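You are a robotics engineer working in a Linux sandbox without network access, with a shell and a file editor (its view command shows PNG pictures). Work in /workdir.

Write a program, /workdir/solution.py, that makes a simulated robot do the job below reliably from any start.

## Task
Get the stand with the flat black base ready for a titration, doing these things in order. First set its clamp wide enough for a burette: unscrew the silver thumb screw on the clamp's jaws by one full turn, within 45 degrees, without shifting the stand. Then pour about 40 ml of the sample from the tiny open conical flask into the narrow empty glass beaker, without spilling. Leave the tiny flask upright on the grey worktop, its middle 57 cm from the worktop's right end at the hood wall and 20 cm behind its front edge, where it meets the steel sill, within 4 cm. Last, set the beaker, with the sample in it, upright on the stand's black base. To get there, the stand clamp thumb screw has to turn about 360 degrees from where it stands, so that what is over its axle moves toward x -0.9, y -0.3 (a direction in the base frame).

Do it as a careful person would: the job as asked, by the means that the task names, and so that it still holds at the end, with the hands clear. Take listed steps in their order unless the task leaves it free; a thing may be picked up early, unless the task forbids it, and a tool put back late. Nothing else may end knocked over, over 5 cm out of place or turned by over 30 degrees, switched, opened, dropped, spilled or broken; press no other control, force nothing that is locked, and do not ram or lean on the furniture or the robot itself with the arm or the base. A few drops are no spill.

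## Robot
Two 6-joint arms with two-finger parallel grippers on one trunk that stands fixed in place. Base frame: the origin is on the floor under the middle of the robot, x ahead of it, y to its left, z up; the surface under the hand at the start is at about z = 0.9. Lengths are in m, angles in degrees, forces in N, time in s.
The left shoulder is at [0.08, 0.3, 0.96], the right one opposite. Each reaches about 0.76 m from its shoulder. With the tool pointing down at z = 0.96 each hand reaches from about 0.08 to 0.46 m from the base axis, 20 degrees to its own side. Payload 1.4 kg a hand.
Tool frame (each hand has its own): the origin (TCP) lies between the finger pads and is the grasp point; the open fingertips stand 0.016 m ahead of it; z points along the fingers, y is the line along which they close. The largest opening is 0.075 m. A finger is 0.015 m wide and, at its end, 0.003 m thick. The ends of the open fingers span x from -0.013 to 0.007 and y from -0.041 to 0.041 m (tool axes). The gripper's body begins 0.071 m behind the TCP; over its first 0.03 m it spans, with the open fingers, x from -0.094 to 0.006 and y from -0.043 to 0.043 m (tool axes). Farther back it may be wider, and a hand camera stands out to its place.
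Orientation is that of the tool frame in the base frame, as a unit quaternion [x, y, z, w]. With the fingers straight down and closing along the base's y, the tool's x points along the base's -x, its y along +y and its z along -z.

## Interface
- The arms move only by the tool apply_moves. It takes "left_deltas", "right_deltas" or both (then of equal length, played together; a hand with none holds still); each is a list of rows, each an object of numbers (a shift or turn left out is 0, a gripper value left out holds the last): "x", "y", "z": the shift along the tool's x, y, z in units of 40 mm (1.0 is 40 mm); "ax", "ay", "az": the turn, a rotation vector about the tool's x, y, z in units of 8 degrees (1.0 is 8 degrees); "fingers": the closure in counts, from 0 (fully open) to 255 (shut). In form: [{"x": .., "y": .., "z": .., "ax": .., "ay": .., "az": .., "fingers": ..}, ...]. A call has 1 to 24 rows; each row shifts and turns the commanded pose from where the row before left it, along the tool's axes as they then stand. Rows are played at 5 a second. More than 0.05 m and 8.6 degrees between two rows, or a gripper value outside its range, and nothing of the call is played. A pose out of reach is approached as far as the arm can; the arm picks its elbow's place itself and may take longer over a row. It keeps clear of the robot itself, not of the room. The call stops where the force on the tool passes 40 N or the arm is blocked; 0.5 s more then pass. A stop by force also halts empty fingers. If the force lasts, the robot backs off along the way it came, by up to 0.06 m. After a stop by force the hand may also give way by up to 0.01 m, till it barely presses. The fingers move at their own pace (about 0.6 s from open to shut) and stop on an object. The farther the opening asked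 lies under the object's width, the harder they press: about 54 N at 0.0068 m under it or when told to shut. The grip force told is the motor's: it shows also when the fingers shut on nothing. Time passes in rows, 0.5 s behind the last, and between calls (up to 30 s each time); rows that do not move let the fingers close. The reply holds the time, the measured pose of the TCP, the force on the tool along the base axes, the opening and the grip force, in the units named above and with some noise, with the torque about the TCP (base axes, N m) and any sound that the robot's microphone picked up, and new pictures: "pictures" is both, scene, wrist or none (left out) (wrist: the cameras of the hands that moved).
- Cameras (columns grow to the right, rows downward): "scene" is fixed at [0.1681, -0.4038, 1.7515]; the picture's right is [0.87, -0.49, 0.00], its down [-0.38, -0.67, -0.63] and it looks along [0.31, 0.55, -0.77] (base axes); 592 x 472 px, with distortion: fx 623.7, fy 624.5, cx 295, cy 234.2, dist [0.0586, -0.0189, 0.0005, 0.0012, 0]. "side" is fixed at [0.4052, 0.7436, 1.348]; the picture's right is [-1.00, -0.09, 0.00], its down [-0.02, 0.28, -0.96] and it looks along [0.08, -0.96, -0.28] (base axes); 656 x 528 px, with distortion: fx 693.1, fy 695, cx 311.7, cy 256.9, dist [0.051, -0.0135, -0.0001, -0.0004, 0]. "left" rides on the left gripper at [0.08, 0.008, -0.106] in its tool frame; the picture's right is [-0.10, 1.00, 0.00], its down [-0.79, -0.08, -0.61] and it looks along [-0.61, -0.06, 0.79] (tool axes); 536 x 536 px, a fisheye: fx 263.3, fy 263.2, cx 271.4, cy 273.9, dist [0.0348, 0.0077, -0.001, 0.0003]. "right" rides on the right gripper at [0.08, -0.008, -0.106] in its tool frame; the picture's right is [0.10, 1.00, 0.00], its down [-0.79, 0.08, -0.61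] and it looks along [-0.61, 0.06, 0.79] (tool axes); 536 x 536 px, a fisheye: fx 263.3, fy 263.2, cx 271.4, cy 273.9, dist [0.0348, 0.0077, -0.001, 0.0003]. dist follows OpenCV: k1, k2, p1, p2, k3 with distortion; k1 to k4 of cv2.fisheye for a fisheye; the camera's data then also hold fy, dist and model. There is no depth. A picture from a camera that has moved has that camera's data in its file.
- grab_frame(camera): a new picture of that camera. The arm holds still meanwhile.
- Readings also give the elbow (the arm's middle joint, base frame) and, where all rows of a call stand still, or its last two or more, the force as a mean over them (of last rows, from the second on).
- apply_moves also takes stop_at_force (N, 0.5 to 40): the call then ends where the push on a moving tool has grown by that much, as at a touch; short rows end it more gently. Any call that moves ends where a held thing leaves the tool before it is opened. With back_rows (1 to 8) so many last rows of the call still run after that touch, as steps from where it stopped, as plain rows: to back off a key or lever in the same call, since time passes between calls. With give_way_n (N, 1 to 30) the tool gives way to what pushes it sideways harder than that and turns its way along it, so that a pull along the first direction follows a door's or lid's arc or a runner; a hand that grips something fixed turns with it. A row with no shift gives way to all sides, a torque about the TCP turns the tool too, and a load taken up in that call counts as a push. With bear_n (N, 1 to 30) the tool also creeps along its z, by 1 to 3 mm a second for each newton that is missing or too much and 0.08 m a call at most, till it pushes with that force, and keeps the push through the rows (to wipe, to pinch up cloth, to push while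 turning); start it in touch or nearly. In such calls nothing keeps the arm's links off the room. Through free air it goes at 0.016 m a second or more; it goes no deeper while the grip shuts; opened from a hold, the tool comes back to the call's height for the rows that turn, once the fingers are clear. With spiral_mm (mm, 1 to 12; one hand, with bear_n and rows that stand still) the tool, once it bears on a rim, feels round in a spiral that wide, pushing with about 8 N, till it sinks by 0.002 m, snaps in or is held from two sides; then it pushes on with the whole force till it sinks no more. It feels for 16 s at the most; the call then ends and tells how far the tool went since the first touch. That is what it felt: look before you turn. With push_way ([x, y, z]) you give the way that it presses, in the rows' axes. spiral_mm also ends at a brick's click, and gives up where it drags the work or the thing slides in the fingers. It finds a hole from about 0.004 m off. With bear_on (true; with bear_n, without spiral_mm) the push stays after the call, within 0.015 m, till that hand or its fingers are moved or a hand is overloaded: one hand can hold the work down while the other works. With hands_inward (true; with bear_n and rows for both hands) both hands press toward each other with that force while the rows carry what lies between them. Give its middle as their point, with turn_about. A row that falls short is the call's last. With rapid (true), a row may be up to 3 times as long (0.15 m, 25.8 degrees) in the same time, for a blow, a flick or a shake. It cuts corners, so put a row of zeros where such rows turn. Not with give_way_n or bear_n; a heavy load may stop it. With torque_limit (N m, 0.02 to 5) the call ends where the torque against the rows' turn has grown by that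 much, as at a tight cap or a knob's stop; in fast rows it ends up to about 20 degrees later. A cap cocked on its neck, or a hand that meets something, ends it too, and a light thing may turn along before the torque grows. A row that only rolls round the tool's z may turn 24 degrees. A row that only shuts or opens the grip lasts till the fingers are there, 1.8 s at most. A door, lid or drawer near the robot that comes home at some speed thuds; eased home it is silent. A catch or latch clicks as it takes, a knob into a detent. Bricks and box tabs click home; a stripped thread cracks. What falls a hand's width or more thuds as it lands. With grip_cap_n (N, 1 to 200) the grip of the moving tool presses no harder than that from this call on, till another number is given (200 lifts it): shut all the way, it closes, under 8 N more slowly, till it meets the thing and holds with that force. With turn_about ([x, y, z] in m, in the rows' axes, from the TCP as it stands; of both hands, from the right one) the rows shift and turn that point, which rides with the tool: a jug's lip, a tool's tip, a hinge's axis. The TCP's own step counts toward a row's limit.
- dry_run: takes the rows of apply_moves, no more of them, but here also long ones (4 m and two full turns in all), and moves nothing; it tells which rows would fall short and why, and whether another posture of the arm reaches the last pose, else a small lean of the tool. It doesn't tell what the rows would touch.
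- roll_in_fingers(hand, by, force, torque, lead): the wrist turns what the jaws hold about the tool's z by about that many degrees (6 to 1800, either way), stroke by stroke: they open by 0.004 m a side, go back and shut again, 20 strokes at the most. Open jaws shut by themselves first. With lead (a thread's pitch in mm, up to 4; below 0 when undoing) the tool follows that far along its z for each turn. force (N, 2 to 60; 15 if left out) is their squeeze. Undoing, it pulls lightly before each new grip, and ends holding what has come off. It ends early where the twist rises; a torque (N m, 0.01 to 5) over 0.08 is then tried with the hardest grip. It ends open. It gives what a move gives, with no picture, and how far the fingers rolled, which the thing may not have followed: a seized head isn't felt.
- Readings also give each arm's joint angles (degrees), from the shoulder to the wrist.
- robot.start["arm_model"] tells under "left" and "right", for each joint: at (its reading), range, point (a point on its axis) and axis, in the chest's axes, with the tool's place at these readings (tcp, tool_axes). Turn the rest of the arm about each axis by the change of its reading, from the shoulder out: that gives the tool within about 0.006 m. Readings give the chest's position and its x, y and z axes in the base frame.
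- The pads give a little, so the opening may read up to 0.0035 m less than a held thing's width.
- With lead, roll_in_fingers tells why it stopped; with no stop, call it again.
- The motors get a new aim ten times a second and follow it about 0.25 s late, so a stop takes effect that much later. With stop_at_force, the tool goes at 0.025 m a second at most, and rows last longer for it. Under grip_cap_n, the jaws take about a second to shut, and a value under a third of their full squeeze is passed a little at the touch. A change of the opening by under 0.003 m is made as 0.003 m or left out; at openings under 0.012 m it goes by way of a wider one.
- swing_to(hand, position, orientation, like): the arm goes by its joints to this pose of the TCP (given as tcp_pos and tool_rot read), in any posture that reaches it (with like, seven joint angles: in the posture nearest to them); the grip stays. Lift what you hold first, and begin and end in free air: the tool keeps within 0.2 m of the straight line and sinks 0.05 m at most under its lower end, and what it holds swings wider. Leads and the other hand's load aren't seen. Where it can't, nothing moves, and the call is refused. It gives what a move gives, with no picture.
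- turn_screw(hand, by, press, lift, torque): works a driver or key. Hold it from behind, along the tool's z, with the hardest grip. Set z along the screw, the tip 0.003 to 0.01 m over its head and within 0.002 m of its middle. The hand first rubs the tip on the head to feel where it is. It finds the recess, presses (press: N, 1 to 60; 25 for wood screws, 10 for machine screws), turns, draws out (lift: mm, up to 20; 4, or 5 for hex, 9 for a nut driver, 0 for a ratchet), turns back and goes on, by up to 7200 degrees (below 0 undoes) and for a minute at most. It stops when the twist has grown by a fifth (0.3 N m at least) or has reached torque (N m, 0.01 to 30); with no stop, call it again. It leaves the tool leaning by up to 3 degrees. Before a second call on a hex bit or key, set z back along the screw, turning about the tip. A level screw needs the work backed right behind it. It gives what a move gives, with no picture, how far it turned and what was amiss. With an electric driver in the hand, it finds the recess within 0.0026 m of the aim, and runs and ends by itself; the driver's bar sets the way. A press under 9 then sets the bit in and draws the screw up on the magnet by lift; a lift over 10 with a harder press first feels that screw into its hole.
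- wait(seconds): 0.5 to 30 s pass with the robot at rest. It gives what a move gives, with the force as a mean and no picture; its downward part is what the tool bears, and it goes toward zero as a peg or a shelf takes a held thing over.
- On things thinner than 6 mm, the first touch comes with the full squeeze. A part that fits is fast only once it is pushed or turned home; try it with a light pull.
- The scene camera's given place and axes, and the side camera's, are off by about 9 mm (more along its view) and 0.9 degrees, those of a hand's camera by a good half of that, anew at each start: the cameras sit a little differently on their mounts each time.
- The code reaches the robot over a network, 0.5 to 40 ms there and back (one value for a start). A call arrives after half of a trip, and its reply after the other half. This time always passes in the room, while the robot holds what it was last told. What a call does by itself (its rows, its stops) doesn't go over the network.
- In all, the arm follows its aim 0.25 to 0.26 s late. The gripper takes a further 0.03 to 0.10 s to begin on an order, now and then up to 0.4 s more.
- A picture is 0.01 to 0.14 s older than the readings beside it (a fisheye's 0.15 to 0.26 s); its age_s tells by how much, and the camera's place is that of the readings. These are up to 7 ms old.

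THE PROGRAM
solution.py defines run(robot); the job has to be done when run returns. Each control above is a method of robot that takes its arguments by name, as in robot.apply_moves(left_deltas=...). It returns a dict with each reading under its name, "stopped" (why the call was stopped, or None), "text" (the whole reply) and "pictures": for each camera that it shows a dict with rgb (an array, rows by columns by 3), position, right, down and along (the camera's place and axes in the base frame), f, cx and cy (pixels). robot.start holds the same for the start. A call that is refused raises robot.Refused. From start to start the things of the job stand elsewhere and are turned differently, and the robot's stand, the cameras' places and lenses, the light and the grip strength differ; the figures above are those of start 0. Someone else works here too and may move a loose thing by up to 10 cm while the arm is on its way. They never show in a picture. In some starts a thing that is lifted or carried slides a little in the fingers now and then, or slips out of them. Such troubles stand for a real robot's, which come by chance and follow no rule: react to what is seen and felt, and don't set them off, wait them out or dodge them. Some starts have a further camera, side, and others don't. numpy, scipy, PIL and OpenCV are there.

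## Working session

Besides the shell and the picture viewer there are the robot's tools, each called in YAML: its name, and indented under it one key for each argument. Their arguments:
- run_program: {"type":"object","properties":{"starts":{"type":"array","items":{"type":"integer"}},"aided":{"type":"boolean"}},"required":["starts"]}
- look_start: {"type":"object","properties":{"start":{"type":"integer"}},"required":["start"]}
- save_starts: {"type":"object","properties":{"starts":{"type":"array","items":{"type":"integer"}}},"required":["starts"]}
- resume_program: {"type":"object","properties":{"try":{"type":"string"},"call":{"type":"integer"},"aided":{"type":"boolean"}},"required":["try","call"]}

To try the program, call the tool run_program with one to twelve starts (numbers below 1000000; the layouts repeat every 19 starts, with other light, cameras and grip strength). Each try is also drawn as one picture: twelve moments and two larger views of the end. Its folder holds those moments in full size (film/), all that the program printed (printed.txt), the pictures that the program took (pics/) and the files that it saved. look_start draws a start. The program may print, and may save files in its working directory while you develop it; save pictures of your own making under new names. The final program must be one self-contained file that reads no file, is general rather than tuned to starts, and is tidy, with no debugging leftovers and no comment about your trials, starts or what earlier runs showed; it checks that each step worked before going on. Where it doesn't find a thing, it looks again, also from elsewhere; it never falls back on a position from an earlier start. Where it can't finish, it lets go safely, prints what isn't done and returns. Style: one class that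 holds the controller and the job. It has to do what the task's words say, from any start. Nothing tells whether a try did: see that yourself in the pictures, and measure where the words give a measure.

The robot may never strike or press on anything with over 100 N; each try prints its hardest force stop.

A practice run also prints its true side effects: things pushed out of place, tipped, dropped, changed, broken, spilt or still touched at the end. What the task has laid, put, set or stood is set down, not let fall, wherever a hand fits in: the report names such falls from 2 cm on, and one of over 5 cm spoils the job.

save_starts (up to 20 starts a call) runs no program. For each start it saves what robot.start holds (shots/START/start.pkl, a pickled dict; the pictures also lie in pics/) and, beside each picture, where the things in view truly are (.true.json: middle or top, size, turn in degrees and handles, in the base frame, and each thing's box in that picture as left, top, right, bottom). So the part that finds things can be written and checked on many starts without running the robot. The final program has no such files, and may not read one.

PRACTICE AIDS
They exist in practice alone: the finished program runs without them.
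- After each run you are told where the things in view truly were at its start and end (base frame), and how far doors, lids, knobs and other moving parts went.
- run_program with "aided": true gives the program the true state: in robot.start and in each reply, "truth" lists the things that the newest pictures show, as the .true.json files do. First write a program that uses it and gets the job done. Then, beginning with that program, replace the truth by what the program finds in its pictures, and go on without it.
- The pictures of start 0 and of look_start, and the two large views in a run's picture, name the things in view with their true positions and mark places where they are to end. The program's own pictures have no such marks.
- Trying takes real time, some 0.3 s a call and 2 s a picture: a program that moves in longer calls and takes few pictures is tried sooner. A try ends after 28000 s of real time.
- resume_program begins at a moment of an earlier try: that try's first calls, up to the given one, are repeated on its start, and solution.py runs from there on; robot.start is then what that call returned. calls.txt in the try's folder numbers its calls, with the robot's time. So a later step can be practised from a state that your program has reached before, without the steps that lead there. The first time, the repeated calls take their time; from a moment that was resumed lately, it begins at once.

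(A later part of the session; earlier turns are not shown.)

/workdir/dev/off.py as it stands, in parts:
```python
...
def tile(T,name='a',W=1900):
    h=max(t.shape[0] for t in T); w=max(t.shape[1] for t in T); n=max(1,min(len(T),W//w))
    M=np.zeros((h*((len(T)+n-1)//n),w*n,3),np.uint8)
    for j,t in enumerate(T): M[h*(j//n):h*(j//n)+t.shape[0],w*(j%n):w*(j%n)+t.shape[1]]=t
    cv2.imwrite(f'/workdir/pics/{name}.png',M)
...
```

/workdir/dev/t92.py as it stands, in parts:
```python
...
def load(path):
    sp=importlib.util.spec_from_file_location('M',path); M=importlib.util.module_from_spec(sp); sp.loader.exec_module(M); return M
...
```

```bash
cd /workdir; ls; ls tries 2>/dev/null | tail -5; ls shots | head -50; cat start0/pics/000_scene.true.json 2>/dev/null | head -c 3000; cat dev/off.py
```

```text
__pycache__
crops.py
dev
dump.py
pics
runs
shots
solution.py
start0
0
1
10
11
12
13
14
15
16
17
18
2
221
223
224
225
245
247
249
262
3
4
5
6
7
8
9
# rebuild the hand views of a run without a log from its pics; ref = a logged run of the same start or a start.pkl
import sys,glob,json,pickle,os,importlib,cv2,numpy as np,rp,final as F
from final import *
from types import SimpleNamespace as NS
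np.set_printoptions(precision=4,suppress=True,linewidth=200)
def tile(T,name='a',W=1900):
    h=max(t.shape[0] for t in T); w=max(t.shape[1] for t in T); n=max(1,min(len(T),W//w))
    M=np.zeros((h*((len(T)+n-1)//n),w*n,3),np.uint8)
    for j,t in enumerate(T): M[h*(j//n):h*(j//n)+t.shape[0],w*(j%n):w*(j%n)+t.shape[1]]=t
    cv2.imwrite(f'/workdir/pics/{name}.png',M)
def crop(v,P,scale,size=(310,300),pts=None,gain=1,label='',up=True):
    c=project(v,P); u=project(v,np.asarray(P)+0.001*Z)-c; ang=np.degrees(np.arctan2(u[0],-u[1])) if up else 0
    M=cv2.getRotationMatrix2D(tuple(map(float,c)),ang,scale); M[:,2]+=np.array(size)/2-c
    im=cv2.warpAffine(np.ascontiguousarray(v.rgb[...,::-1]),M,size,flags=cv2.INTER_CUBIC); im=(255*(im/255)**(1/gain)).astype(np.uint8)
    for k,Q in enumerate([] if pts is None else pts if isinstance(pts,list) else [pts]):
        for u in project(v,Q).reshape(-1,2): cv2.circle(im,tuple(np.round(M@[*u,1]).astype(int)),1,[(0,0,255),(0,255,0),(255,0,255)][k%3],-1)
    cv2.putText(im,label,(3,14),0,0.45,(0,255,255),1)
    return im
class Off:
    def __init__(s,run,start):
        s.j=j=TitrationSetup(NS(start=start)); s.files=[f for f in sorted(glob.glob(rp.rundir(run)+'/pics/*.png')) if not os.path.basename(f).startswith('000')]; s.n=0
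        s.mount={}; s.q={h:j.read_joints(h) for h in HANDS}
        for h in HANDS:
            v=make_view(start['pictures'][h]); p,R=j.read_pose(h); s.mount[h]=(np.round(R.T@(v.p-p),3),R.T@v.R)
    def look(s,opening=OPEN):
        f=s.files[s.n]; s.n+=1; j=s.j; h=f.split('_')[-1][:-4]; d=json.load(open(f[:-4]+'.json')); d['rgb']=cv2.imread(f)[...,::-1]
        v=make_view(d); R=v.R@s.mount[h][1].T; p=v.p-R@s.mount[h][0]; q=s.q[h]
        for p_,R_ in between(j.chain(h,q)[:2],(p,R),np.linspace(.2,1,5)):
            for _ in range(30): q=q+j.joint_step(h,q,p_,R_,0.2,1e-3)[0]
        s.q[h]=v.q=q; v.hand,v.opening,v.mount,v.call=h,opening,s.mount[h],int(os.path.basename(f)[:3])
        if j.calibrated: v.p,v.R=j.camera_pose(h,*j.modelled_pose(h,q)); j.blank_hand(v)
        return v
```

```bash
cd /workdir; ls shots/6 shots/6/pics; python3 - <<'E'
import json,glob
for f in glob.glob('shots/6/pics/*scene*.true.json'):
    d=json.load(open(f)); 
    for t in (d if isinstance(d,list) else d.get('things',d)): print(t)
E
python3 - <<'E'
import cv2,glob,numpy as np
ims=[cv2.imread(f) for f in sorted(glob.glob('/workdir/shots/6/pics/*.png')) if 'right' not in f]
ims=[cv2.resize(i,None,fx=700/i.shape[0],fy=700/i.shape[0],interpolation=cv2.INTER_CUBIC) for i in ims]
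cv2.imwrite('/workdir/pics/a.png',np.hstack(ims))
E
```

```text
shots/6:
pics
start.pkl

shots/6/pics:
000_left.json
000_left.png
000_left.true.json
000_right.json
000_right.png
000_right.true.json
000_scene.json
000_scene.png
000_scene.true.json
000_side.json
000_side.png
000_side.true.json
{'name': 'tiny conical flask', 'centre': [0.578, 0.11, 0.953], 'size': [0.065, 0.065, 0.105], 'yaw': -3.0, 'tilt': 0, 'foot_top_z': [0.9, 1.005], 'box': [211, 257, 239, 298]}
{'name': 'narrow beaker', 'centre': [0.491, 0.031, 0.941], 'size': [0.064, 0.064, 0.081], 'yaw': -20.0, 'tilt': 0, 'foot_top_z': [0.9, 0.981], 'box': [258, 248, 286, 291]}
{'name': 'hood worktop', 'centre': [0.775, 0.855, 0.885], 'size': [2.75, 0.65, 0.03], 'yaw': -90.0, 'tilt': 0, 'foot_top_z': [0.87, 0.9], 'box': [-8, 134, 358, 479]}
{'name': 'retort stand base', 'top': [0.567, -0.137, 0.919], 'size': [0.08, 0.1], 'yaw': -90.0}
{'name': 'spare hose', 'centre': [0.477, -0.312, 0.892], 'corners': [[0.691, -0.366, 0.914], [0.324, -0.285, 0.789], [0.323, -0.288, 0.816], [0.691, -0.366, 0.914]], 'top_z': 0.914, 'box': [273, 173, 379, 253]}
{'name': 'heat knob', 'centre': [0.479, 0.285, 0.966], 'handles': [[0.478, 0.285, 0.968]], 'moves': 'turns', 'axis': [0.49, 0.0, -0.87], 'pivot': [0.482, 0.285, 0.96], 'now': 0.0, 'shut_open': [0.0, 270.0], 'box': [207, 346, 221, 362]}
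{'name': 'stir knob', 'centre': [0.479, 0.19, 0.966], 'handles': [[0.478, 0.19, 0.968]], 'moves': 'turns', 'axis': [0.49, 0.0, -0.87], 'pivot': [0.482, 0.19, 0.96], 'now': 90.0, 'shut_open': [0.0, 270.0], 'box': [235, 310, 249, 318]}
{'name': 'pliers', 'centre': [0.521, -0.391, 0.907], 'size': [0.15, 0.046, 0.016], 'yaw': 173.0, 'tilt': 0, 'foot_top_z': [0.898, 0.915], 'box': [309, 175, 348, 197]}
{'name': 'pliers handle', 'centre': [0.507, -0.418, 0.907], 'moves': 'turns', 'axis': [0.0, 0.0, 1.0], 'pivot': [0.554, -0.408, 0.899], 'now': -0.0, 'shut_open': [0.0, 24.0], 'box': [308, 176, 356, 188]}
{'name': 'hotplate stirrer', 'centre': [0.563, 0.238, 1.15], 'size': [0.153, 0.238, 0.5], 'yaw': -90.0, 'tilt': 0, 'foot_top_z': [0.9, 1.4], 'box': [87, 86, 255, 392]}
{'name': 'hotplate power switch', 'centre': [0.549, 0.158, 0.929], 'handles': [[0.549, 0.155, 0.929]], 'moves': 'turns', 'axis': [-1.0, 0.0, 0.0], 'pivot': [0.549, 0.16, 0.928], 'now': 11.0, 'shut_open': [-11.0, 11.0]}
{'name': 'white wipe', 'centre': [0.542, -0.486, 0.901], 'corners': [[0.597, -0.517, 0.901], [0.598, -0.462, 0.902], [0.486, -0.459, 0.901], [0.486, -0.514, 0.901]], 'top_z': 0.902, 'own_corners': [[0.486, -0.459, 0.901], [0.489, -0.459, 0.902], [0.598, -0.462, 0.902], [0.595, -0.462, 0.901]], 'lies_open': 0.55, 'box': [313, 161, 346, 178]}
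{'name': 'filter flask', 'centre': [0.63, -0.371, 0.975], 'size': [0.095, 0.095, 0.151], 'yaw': -90.0, 'tilt': 0, 'foot_top_z': [0.9, 1.051], 'box': [277, 145, 307, 190]}
{'name': 'retort stand', 'centre': [0.579, -0.115, 1.21], 'size': [0.132, 0.202, 0.62], 'yaw': -90.0, 'tilt': 0, 'foot_top_z': [0.9, 1.52], 'box': [216, -6, 314, 261]}
{'name': 'large flask', 'centre': [0.598, 0.24, 1.101], 'size': [0.128, 0.125, 0.205], 'yaw': -104.0, 'tilt': 0, 'foot_top_z': [0.999, 1.203], 'box': [132, 213, 207, 329]}
{'name': 'cold water valve', 'centre': [0.33, -0.551, 1.135], 'handles': [[0.328, -0.55, 1.135]], 'moves': 'turns', 'axis': [-0.89, 0.46, 0.0], 'pivot': [0.369, -0.571, 1.135], 'now': 180.0, 'shut_open': [0.0, 180.0], 'box': [407, 95, 421, 110]}
```

View /workdir/pics/a.png

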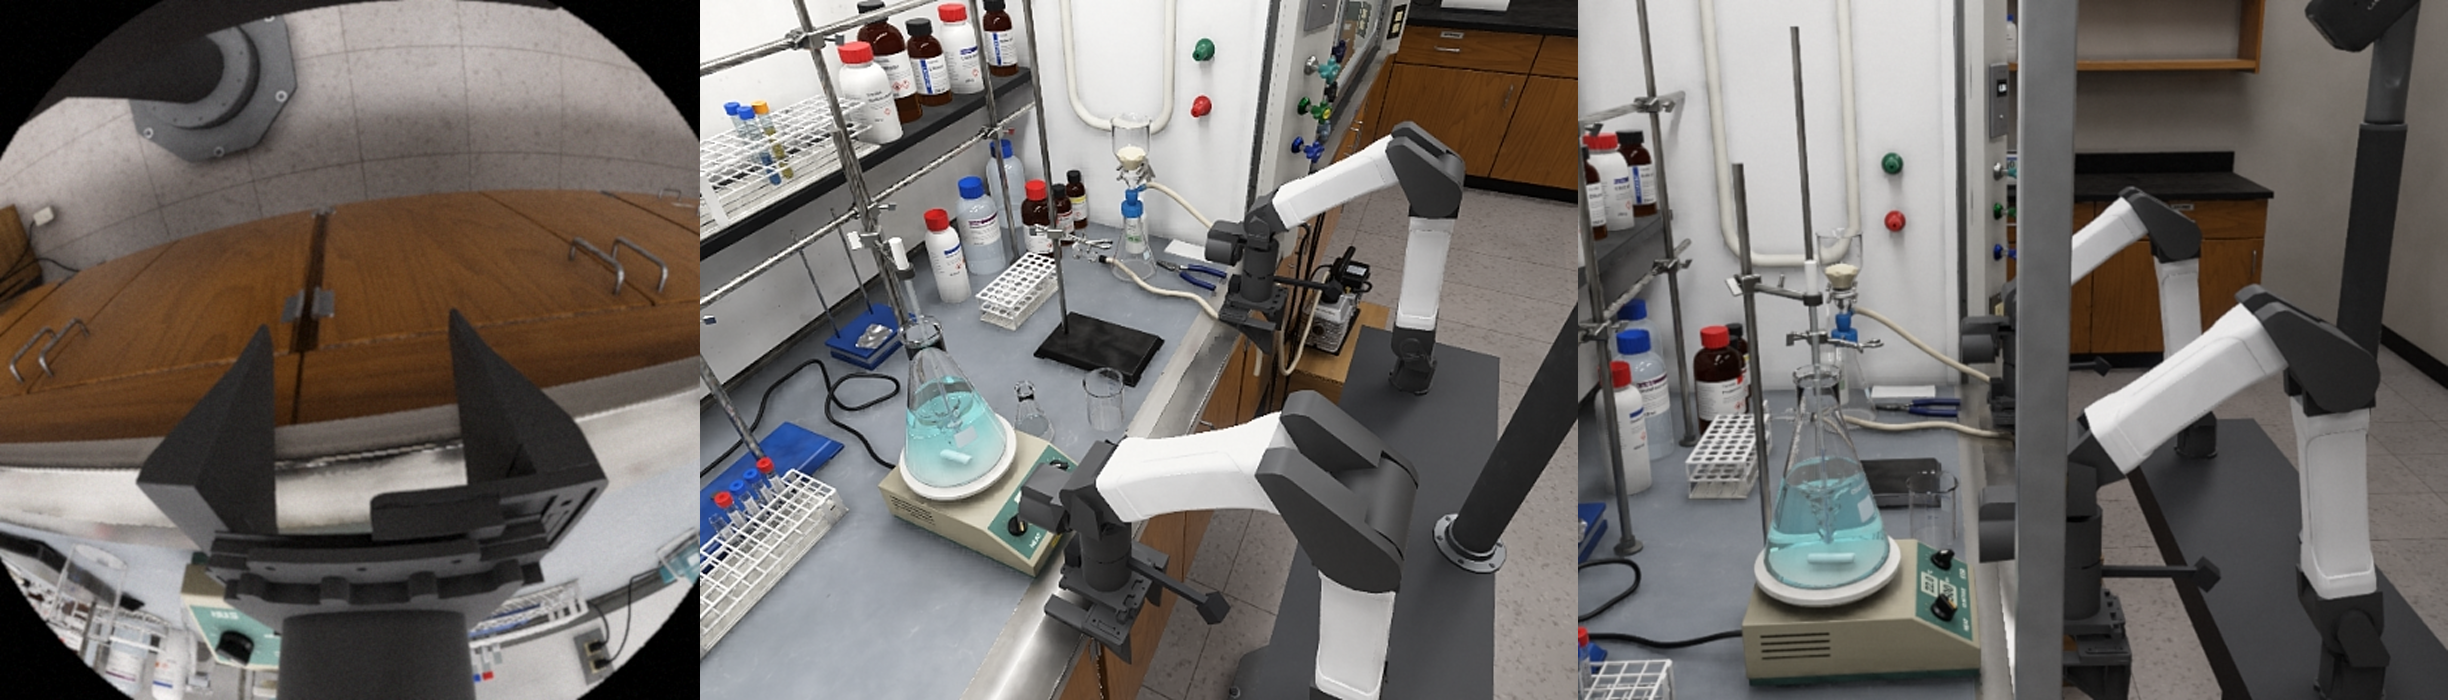

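```bash
cd /workdir/dev; awk 'length>120' final.py; cp final.py v23/final42.py; cp final.py ../solution.py; python3 -c "import ast;ast.parse(open('/workdir/solution.py').read())"
```

```text
(no output)
```

run_program:
  starts: [319,310,309,338]

```text
start 319: the program ran to its end; ended at 664 s after 425 calls; force stops 0; side effects: none; picture: runs/042_start319/film.png
truly, at the start (base frame, m): stand clamp thumb screw middle [0.557, -0.092, 1.11], turned to 0.0 degrees (shut 0.0, open 720.0); tiny conical flask middle [0.531, 0.153, 0.953], turned 106.0 degrees; narrow beaker middle [0.433, 0.092, 0.941], turned 78.0 degrees; hood worktop middle [0.725, 0.905, 0.885], turned -90.0 degrees; retort stand base top [0.517, -0.087, 0.919], turned -90.0 degrees; heat knob middle [0.429, 0.335, 0.966], turned to 0.0 degrees (shut 0.0, open 270.0); pliers middle [0.471, -0.341, 0.907], turned 173.0 degrees; spare hose middle [0.427, -0.26, 0.892]; stir knob middle [0.429, 0.24, 0.966], turned to 90.0 degrees (shut 0.0, open 270.0); pliers handle middle [0.457, -0.368, 0.907], turned to -0.0 degrees (shut 0.0, open 24.0); funnel adaptor middle [0.58, -0.329, 1.059], turned -90.0 degrees; filter flask middle [0.58, -0.321, 0.975], turned -90.0 degrees; funnel clamp middle [0.58, -0.366, 1.09], turned -90.0 degrees; white wipe middle [0.492, -0.436, 0.901], its own corners [[0.436, -0.409, 0.901], [0.439, -0.409, 0.902], [0.548, -0.412, 0.902], [0.545, -0.412, 0.901]], 55% lying open; filter cake middle [0.58, -0.322, 1.146], turned -47.0 degrees; filter funnel middle [0.58, -0.322, 1.167], turned -62.0 degrees
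truly, at the end (base frame, m): stand clamp thumb screw middle [0.557, -0.092, 1.11], turned to 354.0 degrees (shut 0.0, open 720.0); tiny conical flask middle [0.599, 0.103, 0.953], turned 100.0 degrees; narrow beaker middle [0.504, -0.081, 0.961], turned 79.0 degrees; hood worktop middle [0.725, 0.905, 0.885], turned -90.0 degrees; retort stand base top [0.517, -0.087, 0.919], turned -90.0 degrees; cold water valve middle [0.28, -0.501, 1.135], turned to 180.0 degrees (shut 0.0, open 180.0); air valve middle [0.28, -0.501, 1.209], turned to -0.0 degrees (shut 0.0, open 180.0); heat knob middle [0.429, 0.335, 0.966], turned to 0.0 degrees (shut 0.0, open 270.0); stir knob middle [0.429, 0.24, 0.966], turned to 90.0 degrees (shut 0.0, open 270.0); pump plug middle [0.291, -0.505, 0.985], turned -117.0 degrees; nitrogen valve middle [0.28, -0.501, 1.279], turned to -0.0 degrees (shut 0.0, open 180.0); spare hose middle [0.427, -0.26, 0.892]; pliers middle [0.471, -0.341, 0.907], turned 173.0 degrees; pliers handle middle [0.457, -0.368, 0.907], turned to -0.0 degrees (shut 0.0, open 24.0); large flask middle [0.548, 0.29, 1.101], turned -104.0 degrees; thermometer middle [0.548, 0.286, 1.166], turned -135.0 degrees
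truly, parts that move: stand clamp thumb screw turns from 0 (shut) to 720 (open) degrees: 0 at the start, 0 to 354 on the way, 354 at the end; heat knob turns from 0 (shut) to 270 (open) degrees: 0 at the start, 0 to 0 on the way, 0 at the end; stir knob turns from 0 (shut) to 270 (open) degrees: 90 at the start, 90 to 90 on the way, 90 at the end; pliers handle turns from 0 (shut) to 24 (open) degrees: -0 at the start, -0 to -0 on the way, -0 at the end; cold water valve turns from 0 (shut) to 180 (open) degrees: 180 at the start, 180 to 180 on the way, 180 at the end; air valve turns from 0 (shut) to 180 (open) degrees: -0 at the start, -0 to -0 on the way, -0 at the end; stand clamp jaw turns from 0 (shut) to 55 (open) degrees: 0.1 at the start, 0.1 to 0.1 on the way, 0.1 at the end; hotplate power switch turns from -11 (shut) to 11 (open) degrees: 11 at the start, 11 to 11 on the way, 11 at the end
Done; the beaker shows about 44 ml.

start 310: the program ran to its end; ended at 641 s after 401 calls; force stops 0; side effects: none; picture: runs/042_start310/film.png
truly, at the start (base frame, m): stand clamp thumb screw middle [0.607, -0.142, 1.11], turned to 0.0 degrees (shut 0.0, open 720.0); tiny conical flask middle [0.578, 0.11, 0.953], turned -3.0 degrees; narrow beaker middle [0.491, 0.031, 0.941], turned -20.0 degrees; hood worktop middle [0.775, 0.855, 0.885], turned -90.0 degrees; retort stand base top [0.567, -0.137, 0.919], turned -90.0 degrees; spare hose middle [0.477, -0.315, 0.891]; heat knob middle [0.479, 0.285, 0.966], turned to 0.0 degrees (shut 0.0, open 270.0); stir knob middle [0.479, 0.19, 0.966], turned to 90.0 degrees (shut 0.0, open 270.0); pliers middle [0.521, -0.391, 0.907], turned 173.0 degrees; pliers handle middle [0.507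, -0.418, 0.907], turned to -0.0 degrees (shut 0.0, open 24.0); pump plug middle [0.341, -0.555, 0.985], turned -117.0 degrees; hotplate stirrer middle [0.563, 0.238, 1.15], turned -90.0 degrees; white wipe middle [0.542, -0.486, 0.901], its own corners [[0.486, -0.459, 0.901], [0.489, -0.459, 0.902], [0.598, -0.462, 0.902], [0.595, -0.462, 0.901]], 55% lying open; filter flask middle [0.63, -0.371, 0.975], turned -90.0 degrees; retort stand middle [0.579, -0.115, 1.21], turned -90.0 degrees; large flask middle [0.598, 0.24, 1.101], turned -104.0 degrees
truly, at the end (base frame, m): stand clamp thumb screw middle [0.607, -0.142, 1.11], turned to 360.1 degrees (shut 0.0, open 720.0); tiny conical flask middle [0.652, 0.052, 0.953], turned 0.0 degrees; narrow beaker middle [0.554, -0.133, 0.961], turned -20.0 degrees; hood worktop middle [0.775, 0.855, 0.885], turned -90.0 degrees; retort stand base top [0.567, -0.137, 0.919], turned -90.0 degrees; cold water valve middle [0.33, -0.551, 1.135], turned to 180.0 degrees (shut 0.0, open 180.0); heat knob middle [0.479, 0.285, 0.966], turned to 0.0 degrees (shut 0.0, open 270.0); air valve middle [0.33, -0.551, 1.209], turned to -0.0 degrees (shut 0.0, open 180.0); stir knob middle [0.479, 0.19, 0.966], turned to 90.0 degrees (shut 0.0, open 270.0); nitrogen valve middle [0.33, -0.551, 1.279], turned to -0.0 degrees (shut 0.0, open 180.0); pump plug middle [0.341, -0.555, 0.985], turned -117.0 degrees; spare hose middle [0.477, -0.315, 0.891]; pliers middle [0.521, -0.391, 0.907], turned 173.0 degrees; large flask middle [0.598, 0.24, 1.101], turned -104.0 degrees; pliers handle middle [0.507, -0.418, 0.907], turned to -0.0 degrees (shut 0.0, open 24.0); thermometer middle [0.598, 0.236, 1.166], turned -135.0 degrees
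truly, parts that move: stand clamp thumb screw turns from 0 (shut) to 720 (open) degrees: 0 at the start, 0 to 360.1 on the way, 360.1 at the end; heat knob turns from 0 (shut) to 270 (open) degrees: 0 at the start, 0 to 0 on the way, 0 at the end; stir knob turns from 0 (shut) to 270 (open) degrees: 90 at the start, 90 to 90 on the way, 90 at the end; pliers handle turns from 0 (shut) to 24 (open) degrees: -0 at the start, -0 to -0 on the way, -0 at the end; cold water valve turns from 0 (shut) to 180 (open) degrees: 180 at the start, 180 to 180 on the way, 180 at the end; air valve turns from 0 (shut) to 180 (open) degrees: -0 at the start, -0 to -0 on the way, -0 at the end; nitrogen valve turns from 0 (shut) to 180 (open) degrees: -0 at the start, -0 to -0 on the way, -0 at the end; stand clamp jaw turns from 0 (shut) to 55 (open) degrees: 0.1 at the start, 0.1 to 0.1 on the way, 0.1 at the end
Beginning the step anew, since the beaker is not where it was.
Done; the beaker shows about 40 ml.

start 309: the program ran to its end; ended at 783 s after 488 calls; force stops 0; side effects: none; picture: runs/042_start309/film.png
truly, at the start (base frame, m): stand clamp thumb screw middle [0.607, -0.042, 1.11], turned to 0.0 degrees (shut 0.0, open 720.0); tiny conical flask middle [0.51, 0.2, 0.953], turned -90.0 degrees; narrow beaker middle [0.498, 0.118, 0.941], turned 173.0 degrees; hood worktop middle [0.775, 0.955, 0.885], turned -90.0 degrees; retort stand base top [0.567, -0.037, 0.919], turned -90.0 degrees; stir knob middle [0.479, 0.29, 0.966], turned to 90.0 degrees (shut 0.0, open 270.0); spare hose middle [0.477, -0.21, 0.892]; pump plug middle [0.341, -0.455, 0.985], turned -117.0 degrees; pliers handle middle [0.507, -0.318, 0.907], turned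 to -0.0 degrees (shut 0.0, open 24.0); heat knob middle [0.479, 0.385, 0.966], turned to 0.0 degrees (shut 0.0, open 270.0); pliers middle [0.521, -0.291, 0.907], turned 173.0 degrees; white wipe middle [0.542, -0.386, 0.901], its own corners [[0.486, -0.359, 0.901], [0.489, -0.359, 0.902], [0.598, -0.362, 0.902], [0.595, -0.362, 0.901]], 55% lying open; hotplate stirrer middle [0.563, 0.338, 1.15], turned -90.0 degrees; cold water valve middle [0.33, -0.451, 1.135], turned to 180.0 degrees (shut 0.0, open 180.0); vacuum hose middle [0.366, -0.531, 0.706]; filter flask middle [0.63, -0.271, 0.975], turned -90.0 degrees
truly, at the end (base frame, m): stand clamp thumb screw middle [0.607, -0.042, 1.11], turned to 352.0 degrees (shut 0.0, open 720.0); tiny conical flask middle [0.665, 0.154, 0.953], turned -86.0 degrees; narrow beaker middle [0.549, -0.032, 0.961], turned 174.0 degrees; hood worktop middle [0.775, 0.955, 0.885], turned -90.0 degrees; retort stand base top [0.567, -0.037, 0.919], turned -90.0 degrees; cold water valve middle [0.33, -0.451, 1.135], turned to 180.0 degrees (shut 0.0, open 180.0); air valve middle [0.33, -0.451, 1.209], turned to -0.0 degrees (shut 0.0, open 180.0); nitrogen valve middle [0.33, -0.451, 1.279], turned to -0.0 degrees (shut 0.0, open 180.0); pump plug middle [0.341, -0.455, 0.985], turned -117.0 degrees; stir knob middle [0.479, 0.29, 0.966], turned to 90.0 degrees (shut 0.0, open 270.0); heat knob middle [0.479, 0.385, 0.966], turned to 0.0 degrees (shut 0.0, open 270.0); spare hose middle [0.477, -0.21, 0.892]; pliers handle middle [0.507, -0.318, 0.907], turned to -0.0 degrees (shut 0.0, open 24.0); second hood grey valve middle [0.346, -0.635, 1.108], turned to 0.0 degrees (shut 0.0, open 180.0); pliers middle [0.521, -0.291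, 0.907], turned 173.0 degrees; second hood black valve middle [0.346, -0.635, 1.186], turned to 0.0 degrees (shut 0.0, open 180.0)
truly, parts that move: stand clamp thumb screw turns from 0 (shut) to 720 (open) degrees: 0 at the start, 0 to 352 on the way, 352 at the end; stir knob turns from 0 (shut) to 270 (open) degrees: 90 at the start, 90 to 90 on the way, 90 at the end; pliers handle turns from 0 (shut) to 24 (open) degrees: -0 at the start, -0 to -0 on the way, -0 at the end; heat knob turns from 0 (shut) to 270 (open) degrees: 0 at the start, 0 to 0 on the way, 0 at the end; cold water valve turns from 0 (shut) to 180 (open) degrees: 180 at the start, 180 to 180 on the way, 180 at the end; air valve turns from 0 (shut) to 180 (open) degrees: -0 at the start, -0 to -0 on the way, -0 at the end; nitrogen valve turns from 0 (shut) to 180 (open) degrees: -0 at the start, -0 to -0 on the way, -0 at the end; stand clamp jaw turns from 0 (shut) to 55 (open) degrees: 0.1 at the start, 0.1 to 0.1 on the way, 0.1 at the end
Beginning the step anew, since the beaker has slid in the fingers.
Done; the beaker shows about 47 ml.

start 338: the program ran to its end; ended at 667 s after 418 calls; force stops 0; side effects: none; picture: runs/042_start338/film.png
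truly, at the start (base frame, m): stand clamp thumb screw middle [0.557, -0.092, 1.11], turned to 0.0 degrees (shut 0.0, open 720.0); tiny conical flask middle [0.531, 0.153, 0.953], turned 106.0 degrees; narrow beaker middle [0.433, 0.092, 0.941], turned 78.0 degrees; hood worktop middle [0.725, 0.905, 0.885], turned -90.0 degrees; retort stand base top [0.517, -0.087, 0.919], turned -90.0 degrees; heat knob middle [0.429, 0.335, 0.966], turned to 0.0 degrees (shut 0.0, open 270.0); pliers middle [0.471, -0.341, 0.907], turned 173.0 degrees; spare hose middle [0.427, -0.26, 0.892]; stir knob middle [0.429, 0.24, 0.966], turned to 90.0 degrees (shut 0.0, open 270.0); pliers handle middle [0.457, -0.368, 0.907], turned to -0.0 degrees (shut 0.0, open 24.0); funnel adaptor middle [0.58, -0.329, 1.059], turned -90.0 degrees; filter flask middle [0.58, -0.321, 0.975], turned -90.0 degrees; funnel clamp middle [0.58, -0.366, 1.09], turned -90.0 degrees; white wipe middle [0.492, -0.436, 0.901], its own corners [[0.436, -0.409, 0.901], [0.439, -0.409, 0.902], [0.548, -0.412, 0.902], [0.545, -0.412, 0.901]], 55% lying open; filter funnel middle [0.58, -0.322, 1.167], turned -62.0 degrees; hotplate stirrer middle [0.513, 0.288, 1.15], turned -90.0 degrees
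truly, at the end (base frame, m): stand clamp thumb screw middle [0.556, -0.092, 1.11], turned to 357.2 degrees (shut 0.0, open 720.0); tiny conical flask middle [0.609, 0.098, 0.953], turned 99.0 degrees; narrow beaker middle [0.505, -0.08, 0.961], turned 78.0 degrees; hood worktop middle [0.725, 0.905, 0.885], turned -90.0 degrees; retort stand base top [0.517, -0.087, 0.919], turned -90.0 degrees; cold water valve middle [0.28, -0.501, 1.135], turned to 180.0 degrees (shut 0.0, open 180.0); air valve middle [0.28, -0.501, 1.209], turned to -0.0 degrees (shut 0.0, open 180.0); heat knob middle [0.429, 0.335, 0.966], turned to 0.0 degrees (shut 0.0, open 270.0); stir knob middle [0.429, 0.24, 0.966], turned to 90.0 degrees (shut 0.0, open 270.0); pump plug middle [0.291, -0.505, 0.985], turned -117.0 degrees; nitrogen valve middle [0.28, -0.501, 1.279], turned to -0.0 degrees (shut 0.0, open 180.0); spare hose middle [0.427, -0.26, 0.892]; pliers middle [0.471, -0.341, 0.907], turned 173.0 degrees; pliers handle middle [0.457, -0.368, 0.907], turned to -0.0 degrees (shut 0.0, open 24.0); large flask middle [0.548, 0.29, 1.101], turned -104.0 degrees; thermometer middle [0.548, 0.286, 1.166], turned -135.0 degrees
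truly, parts that move: stand clamp thumb screw turns from 0 (shut) to 720 (open) degrees: 0 at the start, 0 to 357.2 on the way, 357.2 at the end; heat knob turns from 0 (shut) to 270 (open) degrees: 0 at the start, 0 to 0 on the way, 0 at the end; stir knob turns from 0 (shut) to 270 (open) degrees: 90 at the start, 90 to 90 on the way, 90 at the end; pliers handle turns from 0 (shut) to 24 (open) degrees: -0 at the start, -0 to -0 on the way, -0 at the end; cold water valve turns from 0 (shut) to 180 (open) degrees: 180 at the start, 180 to 180 on the way, 180 at the end; air valve turns from 0 (shut) to 180 (open) degrees: -0 at the start, -0 to -0 on the way, -0 at the end; stand clamp jaw turns from 0 (shut) to 55 (open) degrees: 0.1 at the start, 0.1 to 0.1 on the way, 0.1 at the end; hotplate power switch turns from -11 (shut) to 11 (open) degrees: 11 at the start, 11 to 11 on the way, 11 at the end
Done; the beaker shows about 40 ml.
```

View /workdir/runs/042_start310/film.png

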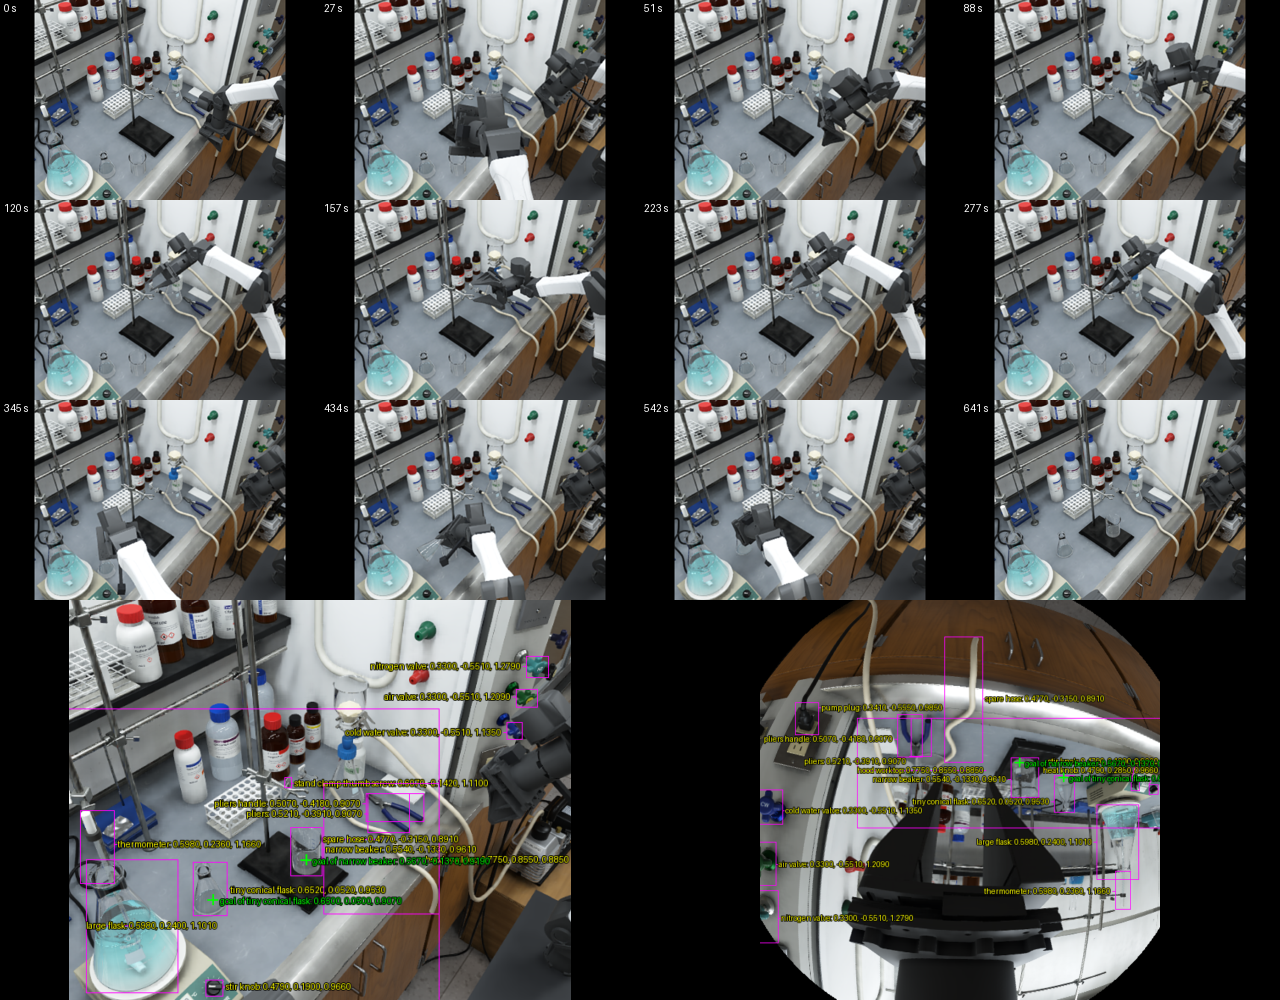

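```bash
cd /workdir/runs; ls 042_start310; ls 042_start310/pics | grep png | tr '\n' ' '; echo; sed -n '215,402p' 042_start310/calls.txt | cut -c1-110 | grep -v wait | head -150; cat /workdir/dev/dose.py
```

```text
calls.txt
film
film.png
pics
printed.txt
solution.py
000_left.png 000_right.png 000_scene.png 000_side.png 006_left.png 010_left.png 013_left.png 017_left.png 020_left.png 024_left.png 028_left.png 031_left.png 036_right.png 040_right.png 043_right.png 047_right.png 050_right.png 054_right.png 058_right.png 061_right.png 069_right.png 073_right.png 076_right.png 080_right.png 083_right.png 087_right.png 105_right.png 108_right.png 112_right.png 115_right.png 119_right.png 122_right.png 143_right.png 146_right.png 149_right.png 153_right.png 156_right.png 159_right.png 176_right.png 180_right.png 183_right.png 186_right.png 189_right.png 193_right.png 213_right.png 216_right.png 219_right.png 223_right.png 226_right.png 229_right.png 239_left.png 242_left.png 245_left.png 250_left.png 253_left.png 260_left.png 263_left.png 266_left.png 271_left.png 274_left.png 278_left.png 283_left.png 288_left.png 291_left.png 293_left.png 296_left.png 299_left.png 303_left.png 308_left.png 312_left.png 316_left.png 320_left.png 325_left.png 329_left.png 333_left.png 337_left.png 341_left.png 346_left.png 350_left.png 354_left.png 358_left.png 363_left.png 367_left.png 371_left.png 374_left.png 377_left.png 392_left.png 395_left.png 398_left.png 403_left.png 406_left.png 410_left.png 415_left.png 419_left.png 422_left.png 437_left.png 440_left.png 443_left.png 
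216 363.0 s grab_frame
217 365.2 s apply_moves
219 366.2 s grab_frame
220 367.1 s apply_moves
221 369.2 s apply_moves
222 371.3 s apply_moves
223 372.0 s apply_moves
224 374.0 s apply_moves
226 375.0 s grab_frame
227 377.2 s apply_moves
229 378.2 s grab_frame
230 380.4 s apply_moves
232 381.4 s grab_frame
233 391.4 s apply_moves
234 393.6 s apply_moves
236 394.6 s grab_frame
237 396.1 s apply_moves
239 397.1 s grab_frame
240 398.2 s apply_moves
241 400.5 s apply_moves
243 401.6 s grab_frame
244 403.8 s apply_moves
246 406.8 s apply_moves
248 407.8 s grab_frame
249 409.8 s apply_moves
250 412.1 s apply_moves
252 413.2 s grab_frame
253 415.6 s apply_moves
255 416.7 s grab_frame
257 417.8 s grab_frame
258 421.1 s apply_moves
260 422.2 s grab_frame
261 425.4 s apply_moves
263 426.5 s grab_frame
264 429.0 s apply_moves
267 432.6 s grab_frame
268 434.3 s apply_moves
271 437.9 s grab_frame
272 439.6 s apply_moves
275 443.1 s grab_frame
276 444.9 s apply_moves
279 448.4 s grab_frame
280 450.1 s apply_moves
283 453.7 s grab_frame
284 455.4 s apply_moves
287 459.0 s grab_frame
288 460.7 s apply_moves
291 464.2 s grab_frame
292 466.0 s apply_moves
295 469.5 s grab_frame
296 471.3 s apply_moves
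299 474.8 s grab_frame
300 476.6 s apply_moves
303 480.1 s grab_frame
304 481.9 s apply_moves
307 485.4 s grab_frame
308 487.2 s apply_moves
311 492.7 s grab_frame
312 494.4 s apply_moves
315 500.0 s grab_frame
316 501.7 s apply_moves
319 507.2 s grab_frame
320 509.0 s apply_moves
323 514.5 s grab_frame
324 519.5 s apply_moves
327 522.0 s grab_frame
328 527.0 s apply_moves
329 531.0 s apply_moves
331 532.0 s grab_frame
332 535.1 s apply_moves
334 536.1 s grab_frame
335 539.3 s apply_moves
337 540.3 s grab_frame
338 541.7 s apply_moves
339 543.1 s apply_moves
340 544.5 s apply_moves
341 545.8 s apply_moves
342 547.1 s apply_moves
343 548.5 s apply_moves
344 549.4 s apply_moves
345 550.8 s apply_moves
346 552.7 s apply_moves
347 554.0 s apply_moves
348 555.0 s apply_moves
349 557.7 s apply_moves
351 558.7 s grab_frame
352 560.7 s apply_moves
354 561.7 s grab_frame
355 563.5 s apply_moves
357 564.6 s grab_frame
358 574.7 s apply_moves
359 576.7 s apply_moves
361 577.7 s grab_frame
362 579.9 s apply_moves
364 581.0 s grab_frame
365 582.0 s apply_moves
366 584.7 s apply_moves
368 585.7 s grab_frame
369 587.6 s apply_moves
371 590.5 s apply_moves
373 591.6 s grab_frame
374 594.1 s apply_moves
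375 597.3 s apply_moves
377 598.3 s grab_frame
378 601.5 s apply_moves
380 602.6 s grab_frame
381 604.0 s apply_moves
382 605.3 s apply_moves
383 606.7 s apply_moves
384 608.0 s apply_moves
385 609.3 s apply_moves
386 610.6 s apply_moves
387 611.6 s apply_moves
388 612.5 s apply_moves
389 614.6 s apply_moves
390 616.6 s apply_moves
391 617.3 s apply_moves
392 619.2 s apply_moves
394 620.3 s grab_frame
395 622.2 s apply_moves
397 623.3 s grab_frame
398 625.1 s apply_moves
400 626.1 s grab_frame
401 641.2 s apply_moves
import sys
from off import *
ends={251:(0.503,-0.181),252:(0.546,-0.031),253:(0.552,-0.138),254:(0.501,-0.089),255:(0.5,-0.179),256:(0.555,-0.032),257:(0.554,-0.131),258:(0.555,-0.078),259:(0.504,-0.182),260:(0.504,-0.131)}
j=TitrationSetup.__new__(TitrationSetup); T=[]
for s,(x,y) in ends.items():
    f=sorted(glob.glob(f'/workdir/runs/038_start{s}/pics/*left.png'))[-int(sys.argv[1])]
    d=json.load(open(f[:-4]+'.json')); d['rgb']=cv2.imread(f)[...,::-1]; v=make_view(d); foot=np.array([x,y,0.919])
    c=foot+grid(span(0.03,0.01),span(0.03,0.01),span(0.03,0.01))
    P,S=j.glass_scores(BEAKER,[v],c,grid(*[span(0.004,0.002)]*3),1.0); foot=P[S.argmax()]
    P,S=j.glass_scores(BEAKER,[v],foot+grid(*[span(0.004,0.004)]*3),grid(*[span(0.002,0.0005)]*3),0.6); foot=P[S.argmax()]
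    a=np.arctan2(*(v.p-foot)[1::-1]); pts=[foot+circle(BEAKER_BORE,a+np.radians([-80,-40,0,40,80]))[0]+np.interp(ml,*BEAKER_SCALE[::-1])*Z for ml in (30,40,50)]
    sc=380/ (np.linalg.norm(project(v,foot+0.085*Z)-project(v,foot))+70)
    T.append(crop(v,foot+0.037*Z,sc*1.25,(380,480),pts,1.3,f'{s} fit {S.max():.2f}'))
tile(T)
```

```bash
cd /workdir/dev; cat > t111.py <<'E'
import sys,glob,cv2,numpy as np,os,json
from off import tile
run=sys.argv[1]; lo,hi=int(sys.argv[2]),int(sys.argv[3]); sc=float(sys.argv[4]) if len(sys.argv)>4 else 0.88
T=[]
for f in sorted(glob.glob(f'/workdir/runs/{run}/pics/*left.png')):
    n=int(os.path.basename(f)[:3])
    if lo<=n<=hi:
        im=cv2.imread(f)[::-1,::-1]; im=cv2.resize(im,None,fx=sc,fy=sc,interpolation=cv2.INTER_AREA if sc<1 else cv2.INTER_CUBIC); d=json.load(open(f[:-4]+'.json'))
        cv2.putText(im,f"{n} {np.round(d['position'],3)}",(3,14),0,0.45,(0,255,255),1); T.append(im)
tile(T)
E
python3 t111.py 042_start310 239 288; sed -n '195,216p' ../runs/042_start310/calls.txt; ls ../runs/042_start310/film
```

```text
195 312.9 s grab_frame
196 315.5 s apply_moves
197 316.5 s wait
198 316.5 s grab_frame
199 319.9 s apply_moves
200 327.0 s apply_moves
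201 329.7 s apply_moves
202 335.1 s apply_moves
203 341.0 s apply_moves
204 344.6 s apply_moves
205 345.6 s wait
206 345.6 s grab_frame
207 347.6 s apply_moves
208 348.6 s wait
209 348.6 s grab_frame
210 350.8 s apply_moves
211 351.8 s wait
212 351.8 s grab_frame
213 359.6 s apply_moves
214 361.9 s apply_moves
215 363.0 s wait
216 363.0 s grab_frame
00_0s.png
01_27s.png
02_51s.png
03_88s.png
04_120s.png
05_157s.png
06_223s.png
07_277s.png
08_345s.png
09_434s.png
10_542s.png
11_641s.png
```

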